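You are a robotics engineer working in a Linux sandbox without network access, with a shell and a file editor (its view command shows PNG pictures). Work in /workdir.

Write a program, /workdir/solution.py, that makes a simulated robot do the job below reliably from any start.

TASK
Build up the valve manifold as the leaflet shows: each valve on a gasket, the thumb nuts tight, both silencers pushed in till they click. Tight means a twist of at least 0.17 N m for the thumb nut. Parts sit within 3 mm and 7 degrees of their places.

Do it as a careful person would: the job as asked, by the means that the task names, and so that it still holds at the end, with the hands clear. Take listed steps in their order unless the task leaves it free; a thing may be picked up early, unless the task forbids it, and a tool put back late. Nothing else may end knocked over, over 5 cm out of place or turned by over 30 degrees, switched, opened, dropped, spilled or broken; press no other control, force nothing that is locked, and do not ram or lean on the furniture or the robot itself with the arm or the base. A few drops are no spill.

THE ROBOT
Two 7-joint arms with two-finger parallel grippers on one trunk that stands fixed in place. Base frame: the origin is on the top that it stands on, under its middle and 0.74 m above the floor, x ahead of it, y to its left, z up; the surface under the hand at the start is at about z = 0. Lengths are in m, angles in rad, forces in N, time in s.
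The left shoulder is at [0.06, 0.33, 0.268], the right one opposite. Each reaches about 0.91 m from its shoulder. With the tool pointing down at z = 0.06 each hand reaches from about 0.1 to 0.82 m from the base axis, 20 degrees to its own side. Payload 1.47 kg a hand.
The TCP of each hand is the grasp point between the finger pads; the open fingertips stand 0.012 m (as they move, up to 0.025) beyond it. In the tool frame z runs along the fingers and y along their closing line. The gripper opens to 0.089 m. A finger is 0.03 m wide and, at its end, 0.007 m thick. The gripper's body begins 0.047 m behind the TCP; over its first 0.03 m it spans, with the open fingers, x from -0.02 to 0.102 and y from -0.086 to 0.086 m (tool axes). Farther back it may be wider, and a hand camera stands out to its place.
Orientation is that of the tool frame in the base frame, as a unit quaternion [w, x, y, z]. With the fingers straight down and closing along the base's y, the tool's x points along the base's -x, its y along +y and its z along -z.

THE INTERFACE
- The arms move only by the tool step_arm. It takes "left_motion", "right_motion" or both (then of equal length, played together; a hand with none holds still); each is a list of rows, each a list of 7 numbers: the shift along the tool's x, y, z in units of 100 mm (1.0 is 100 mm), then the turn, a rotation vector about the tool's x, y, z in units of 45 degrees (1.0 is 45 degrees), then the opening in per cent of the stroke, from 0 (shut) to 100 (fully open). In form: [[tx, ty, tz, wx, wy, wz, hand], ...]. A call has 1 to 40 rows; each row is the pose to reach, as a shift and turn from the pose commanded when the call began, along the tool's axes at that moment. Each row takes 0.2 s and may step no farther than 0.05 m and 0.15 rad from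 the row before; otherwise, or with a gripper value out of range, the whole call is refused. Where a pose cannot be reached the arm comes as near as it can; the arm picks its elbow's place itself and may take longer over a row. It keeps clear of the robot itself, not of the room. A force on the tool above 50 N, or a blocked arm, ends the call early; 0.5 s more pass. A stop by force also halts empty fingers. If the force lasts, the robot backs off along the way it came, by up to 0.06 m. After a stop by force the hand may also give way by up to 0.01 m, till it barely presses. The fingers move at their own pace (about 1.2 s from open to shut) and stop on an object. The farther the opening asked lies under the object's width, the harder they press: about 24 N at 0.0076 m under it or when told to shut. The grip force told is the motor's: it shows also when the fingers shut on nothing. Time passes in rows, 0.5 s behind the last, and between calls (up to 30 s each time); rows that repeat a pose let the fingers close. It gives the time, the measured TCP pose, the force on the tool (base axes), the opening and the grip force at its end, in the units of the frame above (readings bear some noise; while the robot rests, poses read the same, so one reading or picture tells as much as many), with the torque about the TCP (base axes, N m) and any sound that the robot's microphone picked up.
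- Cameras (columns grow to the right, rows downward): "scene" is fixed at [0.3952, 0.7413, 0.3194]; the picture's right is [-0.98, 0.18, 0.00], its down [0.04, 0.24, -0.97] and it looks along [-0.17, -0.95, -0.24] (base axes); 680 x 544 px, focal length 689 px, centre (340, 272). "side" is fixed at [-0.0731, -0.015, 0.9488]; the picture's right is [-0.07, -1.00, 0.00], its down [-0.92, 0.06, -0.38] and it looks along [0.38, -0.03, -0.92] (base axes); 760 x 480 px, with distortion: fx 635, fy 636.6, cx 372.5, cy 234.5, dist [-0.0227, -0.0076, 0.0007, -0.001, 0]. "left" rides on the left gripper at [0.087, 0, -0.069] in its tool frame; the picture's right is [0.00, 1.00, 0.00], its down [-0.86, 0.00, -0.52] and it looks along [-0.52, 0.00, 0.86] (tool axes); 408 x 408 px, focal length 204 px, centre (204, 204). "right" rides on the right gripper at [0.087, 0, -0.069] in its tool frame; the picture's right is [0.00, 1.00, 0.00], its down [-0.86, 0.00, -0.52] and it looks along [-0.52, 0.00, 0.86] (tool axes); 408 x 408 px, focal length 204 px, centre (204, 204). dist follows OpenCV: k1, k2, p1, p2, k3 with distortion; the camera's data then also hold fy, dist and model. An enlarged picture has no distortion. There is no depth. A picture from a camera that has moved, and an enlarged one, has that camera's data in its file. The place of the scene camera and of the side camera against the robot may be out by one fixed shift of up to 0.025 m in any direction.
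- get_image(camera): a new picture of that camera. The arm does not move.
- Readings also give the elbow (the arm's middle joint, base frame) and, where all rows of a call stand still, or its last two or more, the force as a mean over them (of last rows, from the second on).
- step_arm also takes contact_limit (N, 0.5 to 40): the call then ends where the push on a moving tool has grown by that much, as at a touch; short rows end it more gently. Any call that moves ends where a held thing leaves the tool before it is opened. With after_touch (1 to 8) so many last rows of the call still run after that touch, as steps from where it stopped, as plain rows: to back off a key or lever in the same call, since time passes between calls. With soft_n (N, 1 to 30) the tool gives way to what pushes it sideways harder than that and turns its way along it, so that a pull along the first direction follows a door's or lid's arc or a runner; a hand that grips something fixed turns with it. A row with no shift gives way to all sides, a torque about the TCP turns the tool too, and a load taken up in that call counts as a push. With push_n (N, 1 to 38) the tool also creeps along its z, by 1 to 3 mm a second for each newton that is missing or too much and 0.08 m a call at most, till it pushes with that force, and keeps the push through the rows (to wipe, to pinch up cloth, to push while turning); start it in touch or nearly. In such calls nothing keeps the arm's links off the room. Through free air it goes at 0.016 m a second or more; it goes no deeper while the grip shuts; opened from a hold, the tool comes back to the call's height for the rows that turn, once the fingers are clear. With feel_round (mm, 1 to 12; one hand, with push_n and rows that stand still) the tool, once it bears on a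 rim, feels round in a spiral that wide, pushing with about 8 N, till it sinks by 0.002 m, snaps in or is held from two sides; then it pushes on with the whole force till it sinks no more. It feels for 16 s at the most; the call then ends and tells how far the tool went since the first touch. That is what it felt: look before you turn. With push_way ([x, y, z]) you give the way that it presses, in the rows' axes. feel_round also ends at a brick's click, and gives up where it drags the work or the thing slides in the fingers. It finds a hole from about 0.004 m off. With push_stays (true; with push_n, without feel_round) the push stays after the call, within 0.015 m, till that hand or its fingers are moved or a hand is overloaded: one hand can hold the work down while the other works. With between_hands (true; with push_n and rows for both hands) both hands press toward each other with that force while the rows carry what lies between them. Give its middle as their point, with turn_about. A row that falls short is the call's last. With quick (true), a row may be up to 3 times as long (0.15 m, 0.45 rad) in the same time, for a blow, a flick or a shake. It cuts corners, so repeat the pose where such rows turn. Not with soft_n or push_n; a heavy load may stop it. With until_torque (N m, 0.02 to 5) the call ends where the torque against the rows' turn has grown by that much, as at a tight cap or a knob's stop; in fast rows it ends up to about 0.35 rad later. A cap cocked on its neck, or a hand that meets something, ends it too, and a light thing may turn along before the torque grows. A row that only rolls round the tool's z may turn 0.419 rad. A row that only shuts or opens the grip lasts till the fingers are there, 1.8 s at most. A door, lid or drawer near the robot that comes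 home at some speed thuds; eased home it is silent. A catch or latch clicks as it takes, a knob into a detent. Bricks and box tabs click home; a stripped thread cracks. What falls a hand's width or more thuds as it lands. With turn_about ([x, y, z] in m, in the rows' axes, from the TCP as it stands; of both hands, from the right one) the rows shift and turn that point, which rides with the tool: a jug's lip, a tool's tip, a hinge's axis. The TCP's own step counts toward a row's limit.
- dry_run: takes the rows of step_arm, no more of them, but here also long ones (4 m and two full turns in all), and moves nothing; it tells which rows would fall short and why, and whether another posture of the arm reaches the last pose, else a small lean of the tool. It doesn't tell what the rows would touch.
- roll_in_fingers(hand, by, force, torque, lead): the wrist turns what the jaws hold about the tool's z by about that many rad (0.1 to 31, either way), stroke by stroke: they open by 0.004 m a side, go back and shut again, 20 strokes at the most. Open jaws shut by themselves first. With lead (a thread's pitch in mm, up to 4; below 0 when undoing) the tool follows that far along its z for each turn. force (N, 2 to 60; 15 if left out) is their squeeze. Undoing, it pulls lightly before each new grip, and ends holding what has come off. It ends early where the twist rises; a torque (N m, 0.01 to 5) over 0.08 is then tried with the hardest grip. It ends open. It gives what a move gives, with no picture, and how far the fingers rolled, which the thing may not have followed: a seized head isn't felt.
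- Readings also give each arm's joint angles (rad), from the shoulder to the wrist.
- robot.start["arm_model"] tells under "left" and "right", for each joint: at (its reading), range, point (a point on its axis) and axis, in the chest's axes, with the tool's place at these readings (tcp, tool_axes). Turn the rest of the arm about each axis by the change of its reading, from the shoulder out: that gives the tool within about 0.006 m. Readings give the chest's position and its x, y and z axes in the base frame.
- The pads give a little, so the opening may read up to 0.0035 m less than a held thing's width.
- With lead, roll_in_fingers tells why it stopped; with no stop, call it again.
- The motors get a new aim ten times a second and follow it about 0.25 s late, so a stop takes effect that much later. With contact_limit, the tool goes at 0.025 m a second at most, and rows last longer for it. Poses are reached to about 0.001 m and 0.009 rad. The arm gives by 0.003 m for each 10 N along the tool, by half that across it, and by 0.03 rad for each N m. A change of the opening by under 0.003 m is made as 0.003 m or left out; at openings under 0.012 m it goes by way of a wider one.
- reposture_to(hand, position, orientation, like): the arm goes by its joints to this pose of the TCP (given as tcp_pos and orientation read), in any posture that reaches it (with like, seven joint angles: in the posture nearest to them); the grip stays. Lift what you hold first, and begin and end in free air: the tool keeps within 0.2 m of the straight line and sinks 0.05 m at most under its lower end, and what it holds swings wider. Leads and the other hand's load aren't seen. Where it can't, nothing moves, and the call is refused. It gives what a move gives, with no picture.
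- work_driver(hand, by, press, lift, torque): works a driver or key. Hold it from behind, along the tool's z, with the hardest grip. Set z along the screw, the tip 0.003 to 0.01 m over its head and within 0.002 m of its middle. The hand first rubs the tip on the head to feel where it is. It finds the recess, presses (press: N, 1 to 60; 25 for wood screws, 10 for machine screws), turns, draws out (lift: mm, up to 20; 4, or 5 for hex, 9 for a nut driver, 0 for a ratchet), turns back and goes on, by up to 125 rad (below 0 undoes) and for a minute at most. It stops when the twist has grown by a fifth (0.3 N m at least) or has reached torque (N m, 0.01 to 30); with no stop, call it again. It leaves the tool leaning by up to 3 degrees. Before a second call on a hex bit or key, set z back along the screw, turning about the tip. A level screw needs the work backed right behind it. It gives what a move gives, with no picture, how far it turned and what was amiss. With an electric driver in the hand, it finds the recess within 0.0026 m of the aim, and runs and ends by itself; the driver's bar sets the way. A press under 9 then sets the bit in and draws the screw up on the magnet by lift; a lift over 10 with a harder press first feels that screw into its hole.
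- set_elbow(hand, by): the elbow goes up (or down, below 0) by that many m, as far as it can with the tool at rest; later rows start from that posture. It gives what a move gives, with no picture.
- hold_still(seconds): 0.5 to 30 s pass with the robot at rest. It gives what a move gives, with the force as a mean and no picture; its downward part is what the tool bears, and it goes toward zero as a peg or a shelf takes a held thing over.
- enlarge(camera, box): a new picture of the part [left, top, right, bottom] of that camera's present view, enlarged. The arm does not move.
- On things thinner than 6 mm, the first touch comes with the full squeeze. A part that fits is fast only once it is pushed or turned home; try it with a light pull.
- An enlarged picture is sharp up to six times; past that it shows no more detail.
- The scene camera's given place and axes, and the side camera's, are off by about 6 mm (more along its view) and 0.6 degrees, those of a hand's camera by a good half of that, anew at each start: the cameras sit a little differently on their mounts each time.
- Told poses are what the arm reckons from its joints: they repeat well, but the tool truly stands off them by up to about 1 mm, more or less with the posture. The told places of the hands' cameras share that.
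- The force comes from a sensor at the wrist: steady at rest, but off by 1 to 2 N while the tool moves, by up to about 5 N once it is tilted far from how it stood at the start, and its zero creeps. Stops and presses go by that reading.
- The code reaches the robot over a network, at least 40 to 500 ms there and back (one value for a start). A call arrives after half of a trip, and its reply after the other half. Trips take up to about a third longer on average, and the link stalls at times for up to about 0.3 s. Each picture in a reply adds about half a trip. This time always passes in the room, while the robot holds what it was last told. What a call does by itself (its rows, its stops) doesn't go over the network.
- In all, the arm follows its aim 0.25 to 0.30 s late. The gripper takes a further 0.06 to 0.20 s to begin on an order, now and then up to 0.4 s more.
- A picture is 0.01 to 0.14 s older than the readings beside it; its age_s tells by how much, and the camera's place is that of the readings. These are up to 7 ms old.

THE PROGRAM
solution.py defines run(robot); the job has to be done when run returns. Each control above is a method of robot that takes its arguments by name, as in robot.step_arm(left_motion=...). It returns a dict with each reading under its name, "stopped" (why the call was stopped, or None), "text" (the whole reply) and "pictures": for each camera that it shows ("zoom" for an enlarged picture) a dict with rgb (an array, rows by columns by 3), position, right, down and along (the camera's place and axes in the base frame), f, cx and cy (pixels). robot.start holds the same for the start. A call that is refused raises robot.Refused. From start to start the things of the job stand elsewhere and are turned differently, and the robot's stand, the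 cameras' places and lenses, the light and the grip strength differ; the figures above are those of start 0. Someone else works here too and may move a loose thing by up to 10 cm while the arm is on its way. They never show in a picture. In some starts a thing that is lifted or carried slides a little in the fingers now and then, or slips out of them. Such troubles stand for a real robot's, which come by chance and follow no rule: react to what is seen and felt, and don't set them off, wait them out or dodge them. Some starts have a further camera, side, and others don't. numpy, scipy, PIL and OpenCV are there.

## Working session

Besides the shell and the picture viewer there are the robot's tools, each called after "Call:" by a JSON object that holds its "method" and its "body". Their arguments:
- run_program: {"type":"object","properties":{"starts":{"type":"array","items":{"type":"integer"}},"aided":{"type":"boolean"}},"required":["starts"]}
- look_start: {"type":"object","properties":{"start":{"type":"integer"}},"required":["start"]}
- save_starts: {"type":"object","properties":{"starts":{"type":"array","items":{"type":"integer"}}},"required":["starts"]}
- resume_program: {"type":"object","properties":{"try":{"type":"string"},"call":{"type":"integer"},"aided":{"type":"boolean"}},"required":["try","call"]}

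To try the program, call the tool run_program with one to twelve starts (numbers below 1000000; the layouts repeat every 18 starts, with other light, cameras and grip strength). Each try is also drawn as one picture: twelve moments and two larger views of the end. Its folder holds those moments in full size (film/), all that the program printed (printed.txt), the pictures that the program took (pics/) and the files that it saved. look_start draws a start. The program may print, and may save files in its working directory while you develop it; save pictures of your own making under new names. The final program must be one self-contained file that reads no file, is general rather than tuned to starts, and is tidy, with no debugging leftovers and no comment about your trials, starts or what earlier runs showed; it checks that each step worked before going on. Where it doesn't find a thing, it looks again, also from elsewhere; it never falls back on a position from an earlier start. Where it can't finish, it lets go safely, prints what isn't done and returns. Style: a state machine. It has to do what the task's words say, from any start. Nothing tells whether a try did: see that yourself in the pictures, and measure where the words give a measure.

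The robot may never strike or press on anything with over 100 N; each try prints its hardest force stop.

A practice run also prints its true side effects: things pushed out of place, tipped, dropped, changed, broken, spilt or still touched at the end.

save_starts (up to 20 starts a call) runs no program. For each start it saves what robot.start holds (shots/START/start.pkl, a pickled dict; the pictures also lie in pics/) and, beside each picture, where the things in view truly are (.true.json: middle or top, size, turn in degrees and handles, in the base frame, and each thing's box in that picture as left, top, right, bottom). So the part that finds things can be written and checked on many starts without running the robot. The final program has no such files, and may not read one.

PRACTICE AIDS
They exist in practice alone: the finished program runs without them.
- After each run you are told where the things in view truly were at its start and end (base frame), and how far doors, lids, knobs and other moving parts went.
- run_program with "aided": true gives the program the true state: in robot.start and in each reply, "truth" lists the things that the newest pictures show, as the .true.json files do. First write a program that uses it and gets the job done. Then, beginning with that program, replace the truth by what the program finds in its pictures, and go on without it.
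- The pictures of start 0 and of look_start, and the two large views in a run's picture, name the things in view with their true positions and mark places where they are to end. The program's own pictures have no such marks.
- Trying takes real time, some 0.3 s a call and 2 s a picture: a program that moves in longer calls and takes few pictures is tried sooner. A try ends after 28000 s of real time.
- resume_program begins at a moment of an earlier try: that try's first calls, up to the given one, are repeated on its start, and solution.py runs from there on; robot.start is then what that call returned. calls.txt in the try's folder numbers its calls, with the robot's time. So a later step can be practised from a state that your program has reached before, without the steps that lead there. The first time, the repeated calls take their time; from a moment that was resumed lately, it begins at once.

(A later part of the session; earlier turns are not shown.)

```bash
cd /workdir && cat src/a_core.py src/b_manifold.py
```

```text
"""Builds the valve manifold: gaskets, valves, thumb nuts, silencers.

Each hand calibrates its camera on the port pattern of the manifold. Parts are
found by colour and shape, measured by fitting edge models to enlarged
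pictures (where they lie, in the fingers and in place), and seated by feel.
"""
import heapq
import itertools
from dataclasses import dataclass, field
from enum import Enum, auto
from functools import cache, cached_property
from typing import Callable

import cv2
import numpy as np
from scipy.optimize import least_squares
from scipy.spatial.transform import Rotation

MM = 1e-3
DEG = np.pi / 180


class Trouble(Exception):
    """A step did not work out."""


class OutOfReach(Trouble):
    """The arm reaches none of the poses that would do."""


# ------------------------------------------------------------------ poses (4 x 4)

def pose(rotation=np.eye(3), position=(0, 0, 0)):
    T = np.eye(4)
    T[:3, :3], T[:3, 3] = rotation, position
    return T


def shift(x=0.0, y=0.0, z=0.0):
    return pose(position=(x, y, z))


def turn(x=0.0, y=0.0, z=0.0):
    return pose(Rotation.from_rotvec([x, y, z]).as_matrix())


def nudge(v):
    """The pose of a shift v[:3] and a rotation vector v[3:]."""
    return pose(Rotation.from_rotvec(v[3:6]).as_matrix(), v[:3])


def as_vector(T):
    return np.r_[T[:3, 3], Rotation.from_matrix(T[:3, :3]).as_rotvec()]


def inv(T):
    return pose(T[:3, :3].T, -T[:3, :3].T @ T[:3, 3])


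def place(T, points):
    return np.asarray(points, float) @ T[:3, :3].T + T[:3, 3]


def wrap(angle):
    return (angle + np.pi) % (2 * np.pi) - np.pi


def unit(v):
    return v / (np.linalg.norm(v, axis=-1, keepdims=True) + 1e-12)


def flat(x, y, z, yaw=0.0):
    return shift(x, y, z) @ turn(z=yaw)


def alike(A, B):
    way = as_vector(inv(A) @ B)
    return np.linalg.norm(way[:3]) < 8 * MM and np.linalg.norm(way[3:]) < 0.4


def raised(T, by):
    return shift(z=by) @ T


DOWN = turn(y=np.pi)


def tool_pose(position, yaw=0.0, tilt=0.0):
    """Fingers down, looking along yaw; a tilt above 0 brings the camera over the fingers."""
    return flat(*position, yaw) @ DOWN @ turn(y=tilt)


# ------------------------------------------------------------------ the gripper

STROKE = 0.0889
FINGER_HALF_WIDTH = 15 * MM
LENS_F, LENS_SIZE = 204.3, 408
ELBOW_ROOM = 0.45  # farther out to its side, an elbow may meet the wall
PARKING, HUB = (0.32, 0.44, 0.28), (0.33, 0.12, 0.2)  # y toward the hand's own side
LENS_MOUNT = pose(np.array([[0, -0.855, -0.5186], [1, 0, 0], [0, -0.5186, 0.855]]), (0.087, 0, -0.07))


def tool_yaw(T):
    return np.arctan2(-T[0, 1], T[1, 1])


def tool_tilt(T):
    return np.arctan2(T[2, 0], -T[2, 2])


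def looking_at(point, distance, yaw, tilt):
    """The tool pose whose camera looks straight at the point."""
    T = tool_pose((0, 0, 0), yaw, tilt)
    return shift(*(point - place(T @ LENS_MOUNT, (0, 0, distance)))) @ T


def fingertip(opening):
    """How far the fingertips stand beyond the TCP; they swing on 55 mm links."""
    return np.sqrt(0.055 ** 2 - (0.0355 - (STROKE - opening) / 2) ** 2) - 0.030


def finger_boxes(opening):
    """The fingers as boxes: (low corner, high corner) in the tool frame."""
    inner, tip, half, boxes = opening / 2, fingertip(opening), FINGER_HALF_WIDTH, []
    for side in (-1, 1):
        for thick, low, high in ((0.008, tip - 0.008, tip), (0.012, tip - 0.04, tip - 0.008),
                                 (0.022, tip - 0.05, tip - 0.04), (0.038, -0.05, tip - 0.05)):
            y = sorted((side * inner, side * (inner + thick)))
            boxes.append(((-half, y[0], low), (half, y[1], high)))
    return boxes


def body_boxes(opening):
    """The gripper's body, its camera and the wrist."""
    half = max(opening / 2 + 0.042, 0.06)
    return [((-0.02, -half, -0.2), (0.045, half, -0.047)), ((0, -0.04, -0.15), (0.105, 0.04, -0.047)),
            ((-0.06, -0.06, -0.32), (0.06, 0.06, -0.1))]


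def lowest(tool, boxes):
    return place(tool, [corner for box in boxes for corner in itertools.product(*zip(*box))])[:, 2].min()


def gap_to(points, boxes):
    """How near the points come to the boxes; below 0 for a point within one."""
    low, high = np.transpose(boxes, (1, 0, 2))
    points = points[np.all((points > low.min(0) - 0.01) & (points < high.max(0) + 0.01), 1), None]
    beyond = np.maximum(low - points, points - high)
    return (np.linalg.norm(np.maximum(beyond, 0), axis=2) + np.minimum(beyond.max(2), 0)).min(initial=1)


def clearance(tool, opening, obstacles, floor=0.0):
    """How near the hand comes to the table and the obstacles (points). The fingers may touch what is no higher than floor."""
    local, body = place(inv(tool), obstacles), body_boxes(opening)
    return min(gap_to(local[obstacles[:, 2] > floor + 1.5 * MM], finger_boxes(opening)),
               gap_to(local, body) - 4 * MM, lowest(tool, body) - 4 * MM)


# ------------------------------------------------------------------ the arm

class Arm:
    """The joints of one arm. Along straight lines its elbow wanders, so long moves go to a posture worked out here."""

    def __init__(self, model, chest, side):
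        self.chest, self.side, self.zero = chest, side, np.array(model["at"])
        self.points, self.axes = np.array(model["point"]), unit(np.array(model["axis"]))
        self.low, self.high = np.array(model["range"]).T
        self.tool = pose(np.array(model["tool_axes"]).T, model["tcp"])

    def forward(self, joints):
        """The tool's pose, and a point and the axis of each joint."""
        T, points, axes = self.chest, [], []
        turns = Rotation.from_rotvec(self.axes * (joints - self.zero)[:, None]).as_matrix()
        for point, axis, rotation in zip(self.points, self.axes, turns):
            points.append(place(T, point))
            axes.append(T[:3, :3] @ axis)
            T = T @ pose(rotation, point - rotation @ point)
        return T @ self.tool, np.array(points), np.array(axes)

    def solve(self, target, joints):
        """From these joints on, those that reach the pose with the third one kept as it is; or None."""
        ease = np.array([1, 1, 0, 1, 1, 1, 3])
        for _ in range(30):
            T, points, axes = self.forward(joints)
            error = np.r_[target[:3, 3] - T[:3, 3], 0.25 * as_vector(target @ inv(T))[3:]]
            if np.linalg.norm(error) < 0.5 * MM:
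                return joints
            slopes = np.c_[np.cross(axes, T[:3, 3] - points), 0.25 * axes] * ease[:, None]
            joints = joints + ease * (slopes @ np.linalg.solve(slopes.T @ slopes + (1e-5 + 0.5 * error @ error) * np.eye(6), error))
        return None

    def elbow_out(self, joints):
        return self.side * self.forward(joints)[1][3, 1]

    def strain(self, joints):
        """The cost of how near this posture is to the limits of the arm and how far its elbow leans."""
        if joints is None:
            return np.inf
        shoulder, elbow, wrist = self.forward(joints)[1][[1, 3, 5]]
        aside = abs(unit(np.cross(wrist - shoulder, (0, 0, 1))) @ (elbow - shoulder))
        margins = np.r_[np.minimum(joints - self.low, self.high - joints), joints[1] + 1.3, joints[3] - 0.4, 3.11 - joints[3],
                        3 * (ELBOW_ROOM - self.side * elbow[1]), 3 * (0.22 - aside)]
        if margins.min() < 0.03:
            return np.inf
        return 30 * np.sum(np.maximum(0.25 - margins, 0) ** 2) + aside / 0.1 + abs(joints[6]) / 6

    def posture(self, first, then):
        """The easiest posture in the first pose from which the arm can go straight on to the other, as (strain, joints)."""
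        x, y, _ = first[:3, 3] - place(self.chest, self.points[0])
        best = np.inf, None
        for swivel in (0, 0.5, -0.5, 1, -1, 1.5, -1.5):
            if abs(swivel) >= best[0]:
                break
            joints = self.solve(first, np.array([-self.side * np.arctan2(y, x) - swivel, -0.2, swivel, 2.3, 0, 1.2, 0]))
            if joints is not None:
                joints[6] = wrap(joints[6])
                strain = abs(swivel) / 2 + max(self.strain(joints), self.strain(self.solve(then, joints)))
                best = min(best, (strain, joints), key=lambda pair: pair[0])
        return best


# ------------------------------------------------------------------ pictures

def behind(points, eye, low, high, margin):
    """Which points a block, grown by margin, hides from the eye."""
    rays = points - eye + 1e-12
    a, b = (np.subtract(low, margin) - eye) / rays, (np.add(high, margin) - eye) / rays
    enter, leave = np.minimum(a, b).max(-1), np.maximum(a, b).min(-1)
    return (enter < leave) & (enter < 1) & (leave > 0)


class View:
    """One picture of a hand camera, with the corrected place of that camera."""

    def __init__(self, picture, correction, tool, opening):
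        self.rgb = picture["rgb"].astype(np.float32)
        self.f, self.centre = picture["f"], np.array([picture["cx"], picture["cy"]])
        axes = Rotation.from_matrix(np.stack([picture["right"], picture["down"], picture["along"]], 1))
        self.told = pose(axes.as_matrix(), picture["position"])
        self.camera = self.told @ correction
        self.tool = tool
        self.screens = [(tool, box) for box in finger_boxes(opening) + body_boxes(STROKE)[:1]]

    @property
    def eye(self):
        return self.camera[:3, 3]

    def depth(self, points):
        return (np.asarray(points) - self.eye) @ self.camera[:3, 2]

    def project(self, points):
        local = place(inv(self.camera), points)
        return self.centre + self.f * local[..., :2] / np.maximum(local[..., 2:], 1e-3)

    def on_level(self, pixels, z):
        """Where the rays of these pixels meet the level z."""
        xy = (np.asarray(pixels, float) - self.centre) / self.f
        rays = np.concatenate([xy, np.ones_like(xy[..., :1])], -1) @ self.camera[:3, :3].T
        return self.eye + rays * (z - self.eye[2]) / np.minimum(rays[..., 2:], -0.05)

    def sees(self, points, margin=0.5 * MM):
        """Which points are in the picture and not behind the gripper or another screen."""
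        points = np.asarray(points, float)
        pixels = self.project(points)
        seen = np.all((pixels > 2) & (pixels < np.array(self.rgb.shape[1::-1]) - 2), -1) & (self.depth(points) > 0.01)
        for frame, box in self.screens:
            seen &= ~behind(place(inv(frame), points), place(inv(frame), self.eye), *box, margin)
        return seen

    def at(self, pixels, image=None):
        """The values of the picture, or of an image of its size, at these pixels."""
        image = self.rgb if image is None else image
        grid = (np.asarray(pixels) - 0.5).astype(np.float32)
        rows = grid.reshape(-1, grid.shape[-2], 2)
        values = cv2.remap(image, rows[..., 0], rows[..., 1], cv2.INTER_LINEAR, borderMode=cv2.BORDER_REPLICATE)
        return values.reshape(grid.shape[:-1] + image.shape[2:])


class Hand:
    """One arm with its gripper and camera. Moves are given as poses in the base frame."""

    def __init__(self, robot, name, readings, room):
        self.robot, self.name, self.readings, self.room = robot, name, readings, room
        self.side = 1 if name == "left" else -1
        chest = pose(np.transpose(readings["chest axes"]), readings["chest position"])
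        self.arm = Arm(readings["arm_model"][name], chest, self.side)
        self.out_of_reach = []        # poses that the arm turned out not to reach
        self.correction = np.eye(4)   # of the camera's told place
        self.manifold = None          # as this hand's camera and joints measure it
        self.load = None              # the part in the fingers, with its pose in the tool frame
        self.opening = self.width
        self.aim, self.samples = self.tcp, 1

    def reading(self, what):
        return self.readings[f"{self.name}_{what}"]

    @property
    def tcp(self):
        w, x, y, z = self.reading("orientation")
        return pose(Rotation.from_quat([x, y, z, w]).as_matrix(), self.reading("tcp_pos"))

    @property
    def width(self):
        return self.reading("grip_width")

    @property
    def joints(self):
        return np.array(self.reading("joint angles"))

    def call(self, control, **arguments):
        try:
            reply = getattr(self.robot, control)(**arguments)
        except self.robot.Refused as refusal:
            raise Trouble(f"{control} was refused: {refusal}") from None
        self.readings.update({key: value for key, value in reply.items() if key != "pictures"})
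        return reply

    def resync(self):
        """After a call that moves the commanded pose by itself, it is taken from the readings."""
        self.aim, self.samples = self.tcp, 1

    def rows_to(self, targets, step, spin):
        """Rows along straight lines through the targets, as poses."""
        poses, last = [], self.aim
        for target in targets:
            way = as_vector(inv(last) @ target)
            count = int(max(np.linalg.norm(way[:3]) / step, np.linalg.norm(way[3:]) / spin) + 0.999)
            poses += [last @ nudge(way * (i + 1) / count) for i in range(count)]
            last = target
        return poses or [last]

    def row(self, target):
        way = as_vector(inv(self.aim) @ target)
        return [*(way[:3] * 10), *(way[3:] / (np.pi / 4)), float(np.clip(100 * self.opening / STROKE, 0, 100))]

    def play(self, poses, **options):
        """Plays the poses as rows. Gives the reply of the last call made."""
        for first in range(0, len(poses), 40):
            part = poses[first:first + 40]
            reply = self.call("step_arm", **{f"{self.name}_motion": [self.row(T) for T in part]}, **options)
            if reply["stopped"] or "push_n" in options or "soft_n" in options:
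                self.resync()
                break
            self.aim = part[-1]
        return reply

    def go(self, *targets, step=0.04, spin=0.14, settle=2):
        """Moves through free air."""
        poses = self.rows_to(targets, step, spin)
        reply = self.play(poses + poses[-1:] * settle)
        if reply["stopped"]:
            raise Trouble(f"the {self.name} hand was stopped: {reply['stopped']}")
        error = as_vector(inv(self.aim) @ self.tcp)
        if np.linalg.norm(error[:3]) > 6 * MM or np.linalg.norm(error[3:]) > 3 * DEG:
            self.resync()
            raise Trouble(f"the {self.name} hand fell short of its pose")
        if settle:  # The joints stop in small steps around the commanded pose, so the readings' mean tells it.
            self.samples = min(self.samples + 1, 6)
            self.aim = self.aim @ nudge(error / self.samples)

    def headroom(self, T):
        """How far above all parts the hand and its load are in this pose."""
        load = place(T, self.load.points)[:, 2].min() if self.load else 1
        return min(lowest(T, finger_boxes(self.opening) + body_boxes(self.opening)), load) - self.room.clear_height

    def lifted(self, T, more=0.0):
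        return raised(T, max(0.0, more - self.headroom(T)))

    def strain(self, target):
        """The cost of travelling to the target; endless if the arm doesn't reach it."""
        if any(alike(target, T) for T in self.out_of_reach):
            return np.inf
        return self.arm.posture(self.lifted(target), target)[0]

    def swings_clear(self, start, end):
        """Whether the way through the joints from one posture to the other keeps hand and elbow off the room."""
        for joints in np.linspace(start, end, 15)[1:-1]:
            T = self.arm.forward(joints)[0]
            if (self.headroom(T) < -10 * MM or clearance(T, self.opening, self.room.fixed) < 0
                    or self.arm.elbow_out(joints) > max(ELBOW_ROOM + 0.02, self.arm.elbow_out(start))):
                return False
        return True

    def swing_over(self, target):
        """Goes up, and through the joints to above the target. Tells whether it found a way."""
        for more in np.arange(0, 0.2, 0.025):
            start, end = self.lifted(self.aim, more), self.lifted(target, more)
            first, last = self.arm.solve(start, self.joints), self.arm.posture(end, target)[1]
            if first is not None and last is not None and self.swings_clear(first, last):
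                break
        else:
            return False
        self.go(start, settle=0)
        qx, qy, qz, qw = Rotation.from_matrix(end[:3, :3]).as_quat()
        try:
            reply = self.call("reposture_to", hand=self.name, position=list(end[:3, 3]), orientation=[qw, qx, qy, qz], like=list(last))
        except Trouble:
            return False
        self.resync()
        if reply["stopped"]:
            raise Trouble(f"the {self.name} hand was stopped: {reply['stopped']}")
        return True

    def travel(self, target, above=0.0, settle=2):
        """Goes across all parts and comes down to above the target. Tells whether the arm reaches the target."""
        hub = tool_pose(np.multiply(HUB, (1, self.side, 1)), self.side * np.pi)
        if self.strain(target) < np.inf and (self.swing_over(target) or self.swing_over(hub) and self.swing_over(target)):
            if "fall short" not in self.call("dry_run", **{f"{self.name}_motion": [self.row(target)]})["text"]:
                self.go(raised(target, above), settle=settle)
                return True
        self.out_of_reach.append(target)
        return False

    def reach(self, options, above=0.0, settle=2):
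        """Travels to the cheapest of the options, which are (costs, target, ...), and gives it without its costs.

        The costs may be lazy: they are worked out one by one, as long as their option may be the cheapest.
        """
        queue = [(0.0, number, itertools.chain(costs, map(self.strain, option[:1])), option) for number, (costs, *option) in enumerate(options)]
        while queue and queue[0][0] < np.inf:
            total, number, costs, option = heapq.heappop(queue)
            cost = next(costs, None)
            if cost is not None:
                heapq.heappush(queue, (total + cost, number, costs, option))
            elif self.travel(option[0], above, settle):
                return option
        raise OutOfReach(f"the {self.name} arm reaches none of the poses that would do")

    def park(self):
        self.out_of_reach.clear()
        self.reach([([], tool_pose(np.multiply(PARKING, (1, self.side, 1)), self.side * yaw * DEG)) for yaw in (90, 45, 135)], settle=0)

    def feel(self, target, force, step=2 * MM):
        """Moves toward the target until the push has grown by force. Tells whether it touched."""
        return bool(self.play(self.rows_to([target], step, 0.05), contact_limit=force)["stopped"])

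    def grip(self, opening):
        self.opening = opening
        self.play([self.aim])

    def look(self, point=None, radius=None):
        """A picture of the hand's camera, enlarged to a ball around the point if one is given."""
        if point is None:
            picture = self.call("get_image", camera=self.name)["pictures"][self.name]
        else:
            x, y, z = place(inv(self.tcp @ LENS_MOUNT @ self.correction), point)
            z = max(z, 0.02)
            half = int(np.clip(LENS_F * radius * np.hypot(z, np.hypot(x, y)) / z ** 2, LENS_SIZE / 12, LENS_SIZE / 2))
            u, v = (int(np.clip(LENS_SIZE / 2 + LENS_F * c / z, half, LENS_SIZE - half)) for c in (x, y))
            picture = self.call("enlarge", camera=self.name, box=[u - half, v - half, u + half, v + half])["pictures"]["zoom"]
        return View(picture, self.correction, self.tcp, self.width)


# ------------------------------------------------------------------ edge models

def edges(points, along, across, sign):
    """Edge samples as rows: point, direction of the edge, way to its dark side, 1 if that side is known."""
    points = np.asarray(points, float)
    return np.c_[points, np.broadcast_to(along, points.shape), np.broadcast_to(across, points.shape), np.full(len(points), sign)]


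def ring(x, y, z, radius, dark=None, count=16, arc=(0, 2 * np.pi)):
    """A level circle, in mm; dark is "in", "out" or None."""
    a = arc[0] + (np.arange(count) + 0.5) / count * (arc[1] - arc[0])
    out = np.c_[np.cos(a), np.sin(a), np.zeros(count)]
    return edges((np.array([x, y, z]) + radius * out) * MM, np.cross([0, 0, 1], out), -out if dark == "in" else out, dark is not None)


def line(start, end, dark=(0, 0, 0), spacing=2.5):
    """A straight edge, in mm; dark is the way to its dark side."""
    start, end = np.array(start, float), np.array(end, float)
    count = max(2, int(np.linalg.norm(end - start) / spacing))
    points = start + (end - start) * ((np.arange(count) + 0.5) / count)[:, None]
    return edges(points * MM, unit(end - start), dark, any(dark))


def frame(x0, x1, y, z, dark=1):
    """A level rectangle, in mm, dark outside (1), inside (-1) or either (0)."""
    return np.vstack([line((x0, -y, z), (x1, -y, z), (0, -dark, 0)), line((x0, y, z), (x1, y, z), (0, dark, 0)),
                      line((x0, -y, z), (x0, y, z), (-dark, 0, 0)), line((x1, -y, z), (x1, y, z), (dark, 0, 0))])


def edge_normals(view, samples, T):
    """The samples' pixels, the directions of their edges in the picture and the ways to their dark sides."""
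    points = place(T, samples[:, :3])
    pixels = view.project(points)
    along = unit(view.project(points + 1e-4 * samples[:, 3:6] @ T[:3, :3].T) - pixels)
    across = view.project(points + 1e-4 * samples[:, 6:9] @ T[:3, :3].T) - pixels
    normals = along[:, ::-1] * [1, -1]
    return pixels, along, normals * np.where(np.sum(normals * across, 1) < 0, -1, 1)[:, None]


def find_edges(view, channel, samples, T, reach):
    """Seeks each visible sample's edge across its image. Gives samples, normals, pixels found and contrasts."""
    samples = samples[view.sees(place(T, samples[:, :3]))]
    if not len(samples):
        return samples, np.zeros((0, 2)), np.zeros((0, 2)), np.zeros(0)
    pixels, along, normals = edge_normals(view, samples, T)
    span = max(reach * view.f / view.depth(T[:3, 3]), 2.5)
    offsets = np.linspace(-span, span, 25)
    gap = max(1.0, span / 12)
    smooth = cv2.GaussianBlur(view.rgb, (0, 0), 0.8 * gap)
    probes = pixels[:, None] + offsets[:, None] * normals[:, None]
    drop = sum(view.at(probes - gap * normals[:, None] + k * along[:, None], smooth)
               - view.at(probes + gap * normals[:, None] + k * along[:, None], smooth) for k in (-1.5, 0, 1.5)) / 3
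    strength = np.where(samples[:, 9:] > 0, drop @ channel, np.linalg.norm(drop, axis=2) / np.sqrt(3))
    peak = (strength[:, 1:-1] >= strength[:, :-2]) & (strength[:, 1:-1] > strength[:, 2:])
    best = 1 + np.argmax(np.where(peak, strength[:, 1:-1], 0) * (1 - 0.6 * (offsets[1:-1] / span) ** 2), 1)
    rows = np.arange(len(best))
    before, top, after = (strength[rows, best + k] for k in (-1, 0, 1))
    fine = np.clip(0.5 * (before - after) / np.minimum(before - 2 * top + after, -1e-6), -0.5, 0.5)
    found = pixels + (offsets[best] + fine * (offsets[1] - offsets[0]))[:, None] * normals
    return samples, normals, found, np.where(peak[rows, best - 1], top, 0)


@dataclass
class Fit:
    pose: np.ndarray
    share: float = 0.0  # of the model's visible edge samples that were found
    count: int = 1      # of these samples

    @property
    def merit(self):
        """Of two poses that fit alike, the better one explains more of the picture."""
        return self.count * (self.share - 0.5)


def fit_edges(views, model, channel, guess, slack, reaches=(3, 2, 1, 0.6), faint=3.0):
    """Moves the guessed pose until the model's edges lie on those in the views.

    model gives the edge samples for an eye in the part's frame. slack is how far the guess may be
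    out, along (mm) and about (degrees) the part's axes.
    """
    slack = np.array(slack) * np.repeat([MM, DEG], 3) + 1e-7
    v = np.zeros(6)

    def misses(v, matches):
        T = guess @ nudge(v)
        return np.concatenate([np.sum((view.project(place(T, s[:, :3])) - found) * normals, 1)
                               * view.depth(place(T, s[:, :3])) / view.f for view, (s, normals, found, _) in matches])

    for reach in reaches:
        T = guess @ nudge(v)
        matches = [(view, find_edges(view, channel, model(place(inv(T), view.eye)), T, reach * MM)) for view in views]
        contrast = np.concatenate([match[3] for _, match in matches])
        if np.sum(contrast > faint) < 10:
            return Fit(T)
        trust = np.clip(contrast / faint - 0.7, 0, 1)
        for width in np.array([0.6, 0.3, 0.2, 0.2]) * reach * MM:
            miss = misses(v, matches)
            slopes = np.stack([(misses(v + 1e-5 * e, matches) - miss) / 1e-5 for e in np.eye(6)], 1)
            weights = trust / (1 + (miss / width) ** 2) ** 2 / (2 * width) ** 2
            v = v - np.linalg.solve(slopes.T @ (weights[:, None] * slopes) + np.diag(slack ** -2),
                                    slopes.T @ (weights * miss) + v / slack ** 2)
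    pixel = np.concatenate([view.depth(place(T, match[0][:, :3])) / view.f for view, match in matches])
    return Fit(guess @ nudge(v), np.mean((contrast > faint) & (np.abs(misses(v, matches)) < 0.3 * MM + 0.5 * pixel)), len(contrast))


GREY = np.full(3, 1 / 3)


# ------------------------------------------------------------------ the manifold
# Its frame: origin at the foot of the middle stud, x away from the fittings, y toward station 1.

MANIFOLD_TOP = 33.5 * MM
STATIONS = (50, 0, -50)
EXHAUSTS = (104, -104)
STUD_HEIGHT = 42 * MM
STATION_PORTS = [(x, y) for x in (-11, 11, 21) for y in (-5, 5)]
PORTS = np.array([(x, y + station, 0) for station in STATIONS for x, y in STATION_PORTS]) * MM


def port_spots(view):
    """The pixels of round black spots on bare metal that have the size of the manifold's ports."""
    scale = view.f / max(view.eye[2] - MANIFOLD_TOP, 0.05)
    around = cv2.medianBlur(view.rgb.astype(np.uint8), 2 * int(7 * MM * scale) + 3).astype(np.float32) + 1
    shade = cv2.GaussianBlur(view.rgb.mean(2), (0, 0), 0.6) / around.mean(2)
    window = np.ones((2 * int(3 * MM * scale) + 1,) * 2, np.uint8)
    deepest = cv2.erode(shade, window)
    darkness = np.where((deepest < 0.7) & (around.min(2) > 0.7 * around.max(2)), 0.5 * (1 + deepest) - shade, -0.2)
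    dark = cv2.resize(darkness, None, fx=3, fy=3, interpolation=cv2.INTER_CUBIC) > 0
    spots = []
    for outline in cv2.findContours(dark.astype(np.uint8), cv2.RETR_LIST, cv2.CHAIN_APPROX_NONE)[0]:
        if not 12 < len(outline) < 600:
            continue
        rim = view.on_level((outline[:, 0] + 0.5) / 3, MANIFOLD_TOP)[:, :2]
        middle = rim.mean(0)
        a, b, c = np.linalg.lstsq(np.c_[2 * (rim - middle), np.ones(len(rim))], np.sum((rim - middle) ** 2, 1), rcond=None)[0]
        radii = np.linalg.norm(rim - middle - (a, b), axis=1)
        if 1.5 * MM < radii.mean() < 2.5 * MM + 0.5 / scale and radii.std() < 0.1 * MM + 0.15 / scale:
            spots.append(view.project(np.r_[middle + (a, b), MANIFOLD_TOP]))
    return np.reshape(spots, (-1, 2))


def match_ports(spots, near=None):
    """Lays the port pattern on spots (x, y). Gives the manifold's pose and (spot, port) pairs, or None."""
    best = (12 if near is None else 7, None)  # unless its place is known, all three stations have to show
    spots, ports = spots[:, 0] + 1j * spots[:, 1], PORTS[:, 0] + 1j * PORTS[:, 1]
    for i, j in itertools.permutations(range(len(spots)), 2):
        for pitch in (6, 12):
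            factor = (spots[j] - spots[i]) / (ports[pitch] - ports[0])
            if abs(abs(factor) - 1) > 0.12:
                continue
            for k in range(len(ports) - pitch):
                origin = spots[i] - factor * ports[k]
                if near is not None and abs(origin - complex(*near[:2, 3])) > 20 * MM:
                    continue
                gaps = np.abs(spots[:, None] - origin - factor * ports)
                hits = gaps.min(1) < 1.5 * MM
                worth = hits.sum() - gaps.min(1)[hits].mean() / (2 * MM)
                if worth > best[0]:
                    pairs = np.c_[np.flatnonzero(hits), gaps.argmin(1)[hits]]
                    best = (worth, (flat(origin.real, origin.imag, MANIFOLD_TOP, np.angle(factor)), pairs))
    return best[1]


def sight_ports(view, near=None):
    """The manifold's rough pose in this view, with the pixels of the ports seen and their places on it."""
    pixels = port_spots(view)
    match = match_ports(view.on_level(pixels, MANIFOLD_TOP), near)
    return match and (match[0], pixels[match[1][:, 0]], PORTS[match[1][:, 1]])


def solve_camera(sightings, rough):
    """The camera's offset from its told place and the manifold's pose, from (view, pixels, ports) sightings."""
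    def manifold(x):
        return rough @ nudge(x[6:])

    def misses(x):
        rows = [x[:3] / (4 * MM), x[3:6] / (0.5 * DEG), [x[8] / (1 * MM)], x[9:11] / (0.15 * DEG)]
        for view, pixels, ports in sightings:
            view.camera = view.told @ nudge(x[:6])
            points = place(manifold(x), ports)
            rows.append((view.on_level(pixels, points[:, 2:]) - points)[:, :2].ravel() / (0.4 * MM))
        return np.concatenate(rows)

    solution = least_squares(misses, np.zeros(12), x_scale=1e-3, loss="soft_l1", f_scale=1.5)
    return nudge(solution.x[:6]), manifold(solution.x), np.std(misses(solution.x)[9:]) * 0.4 * MM
```

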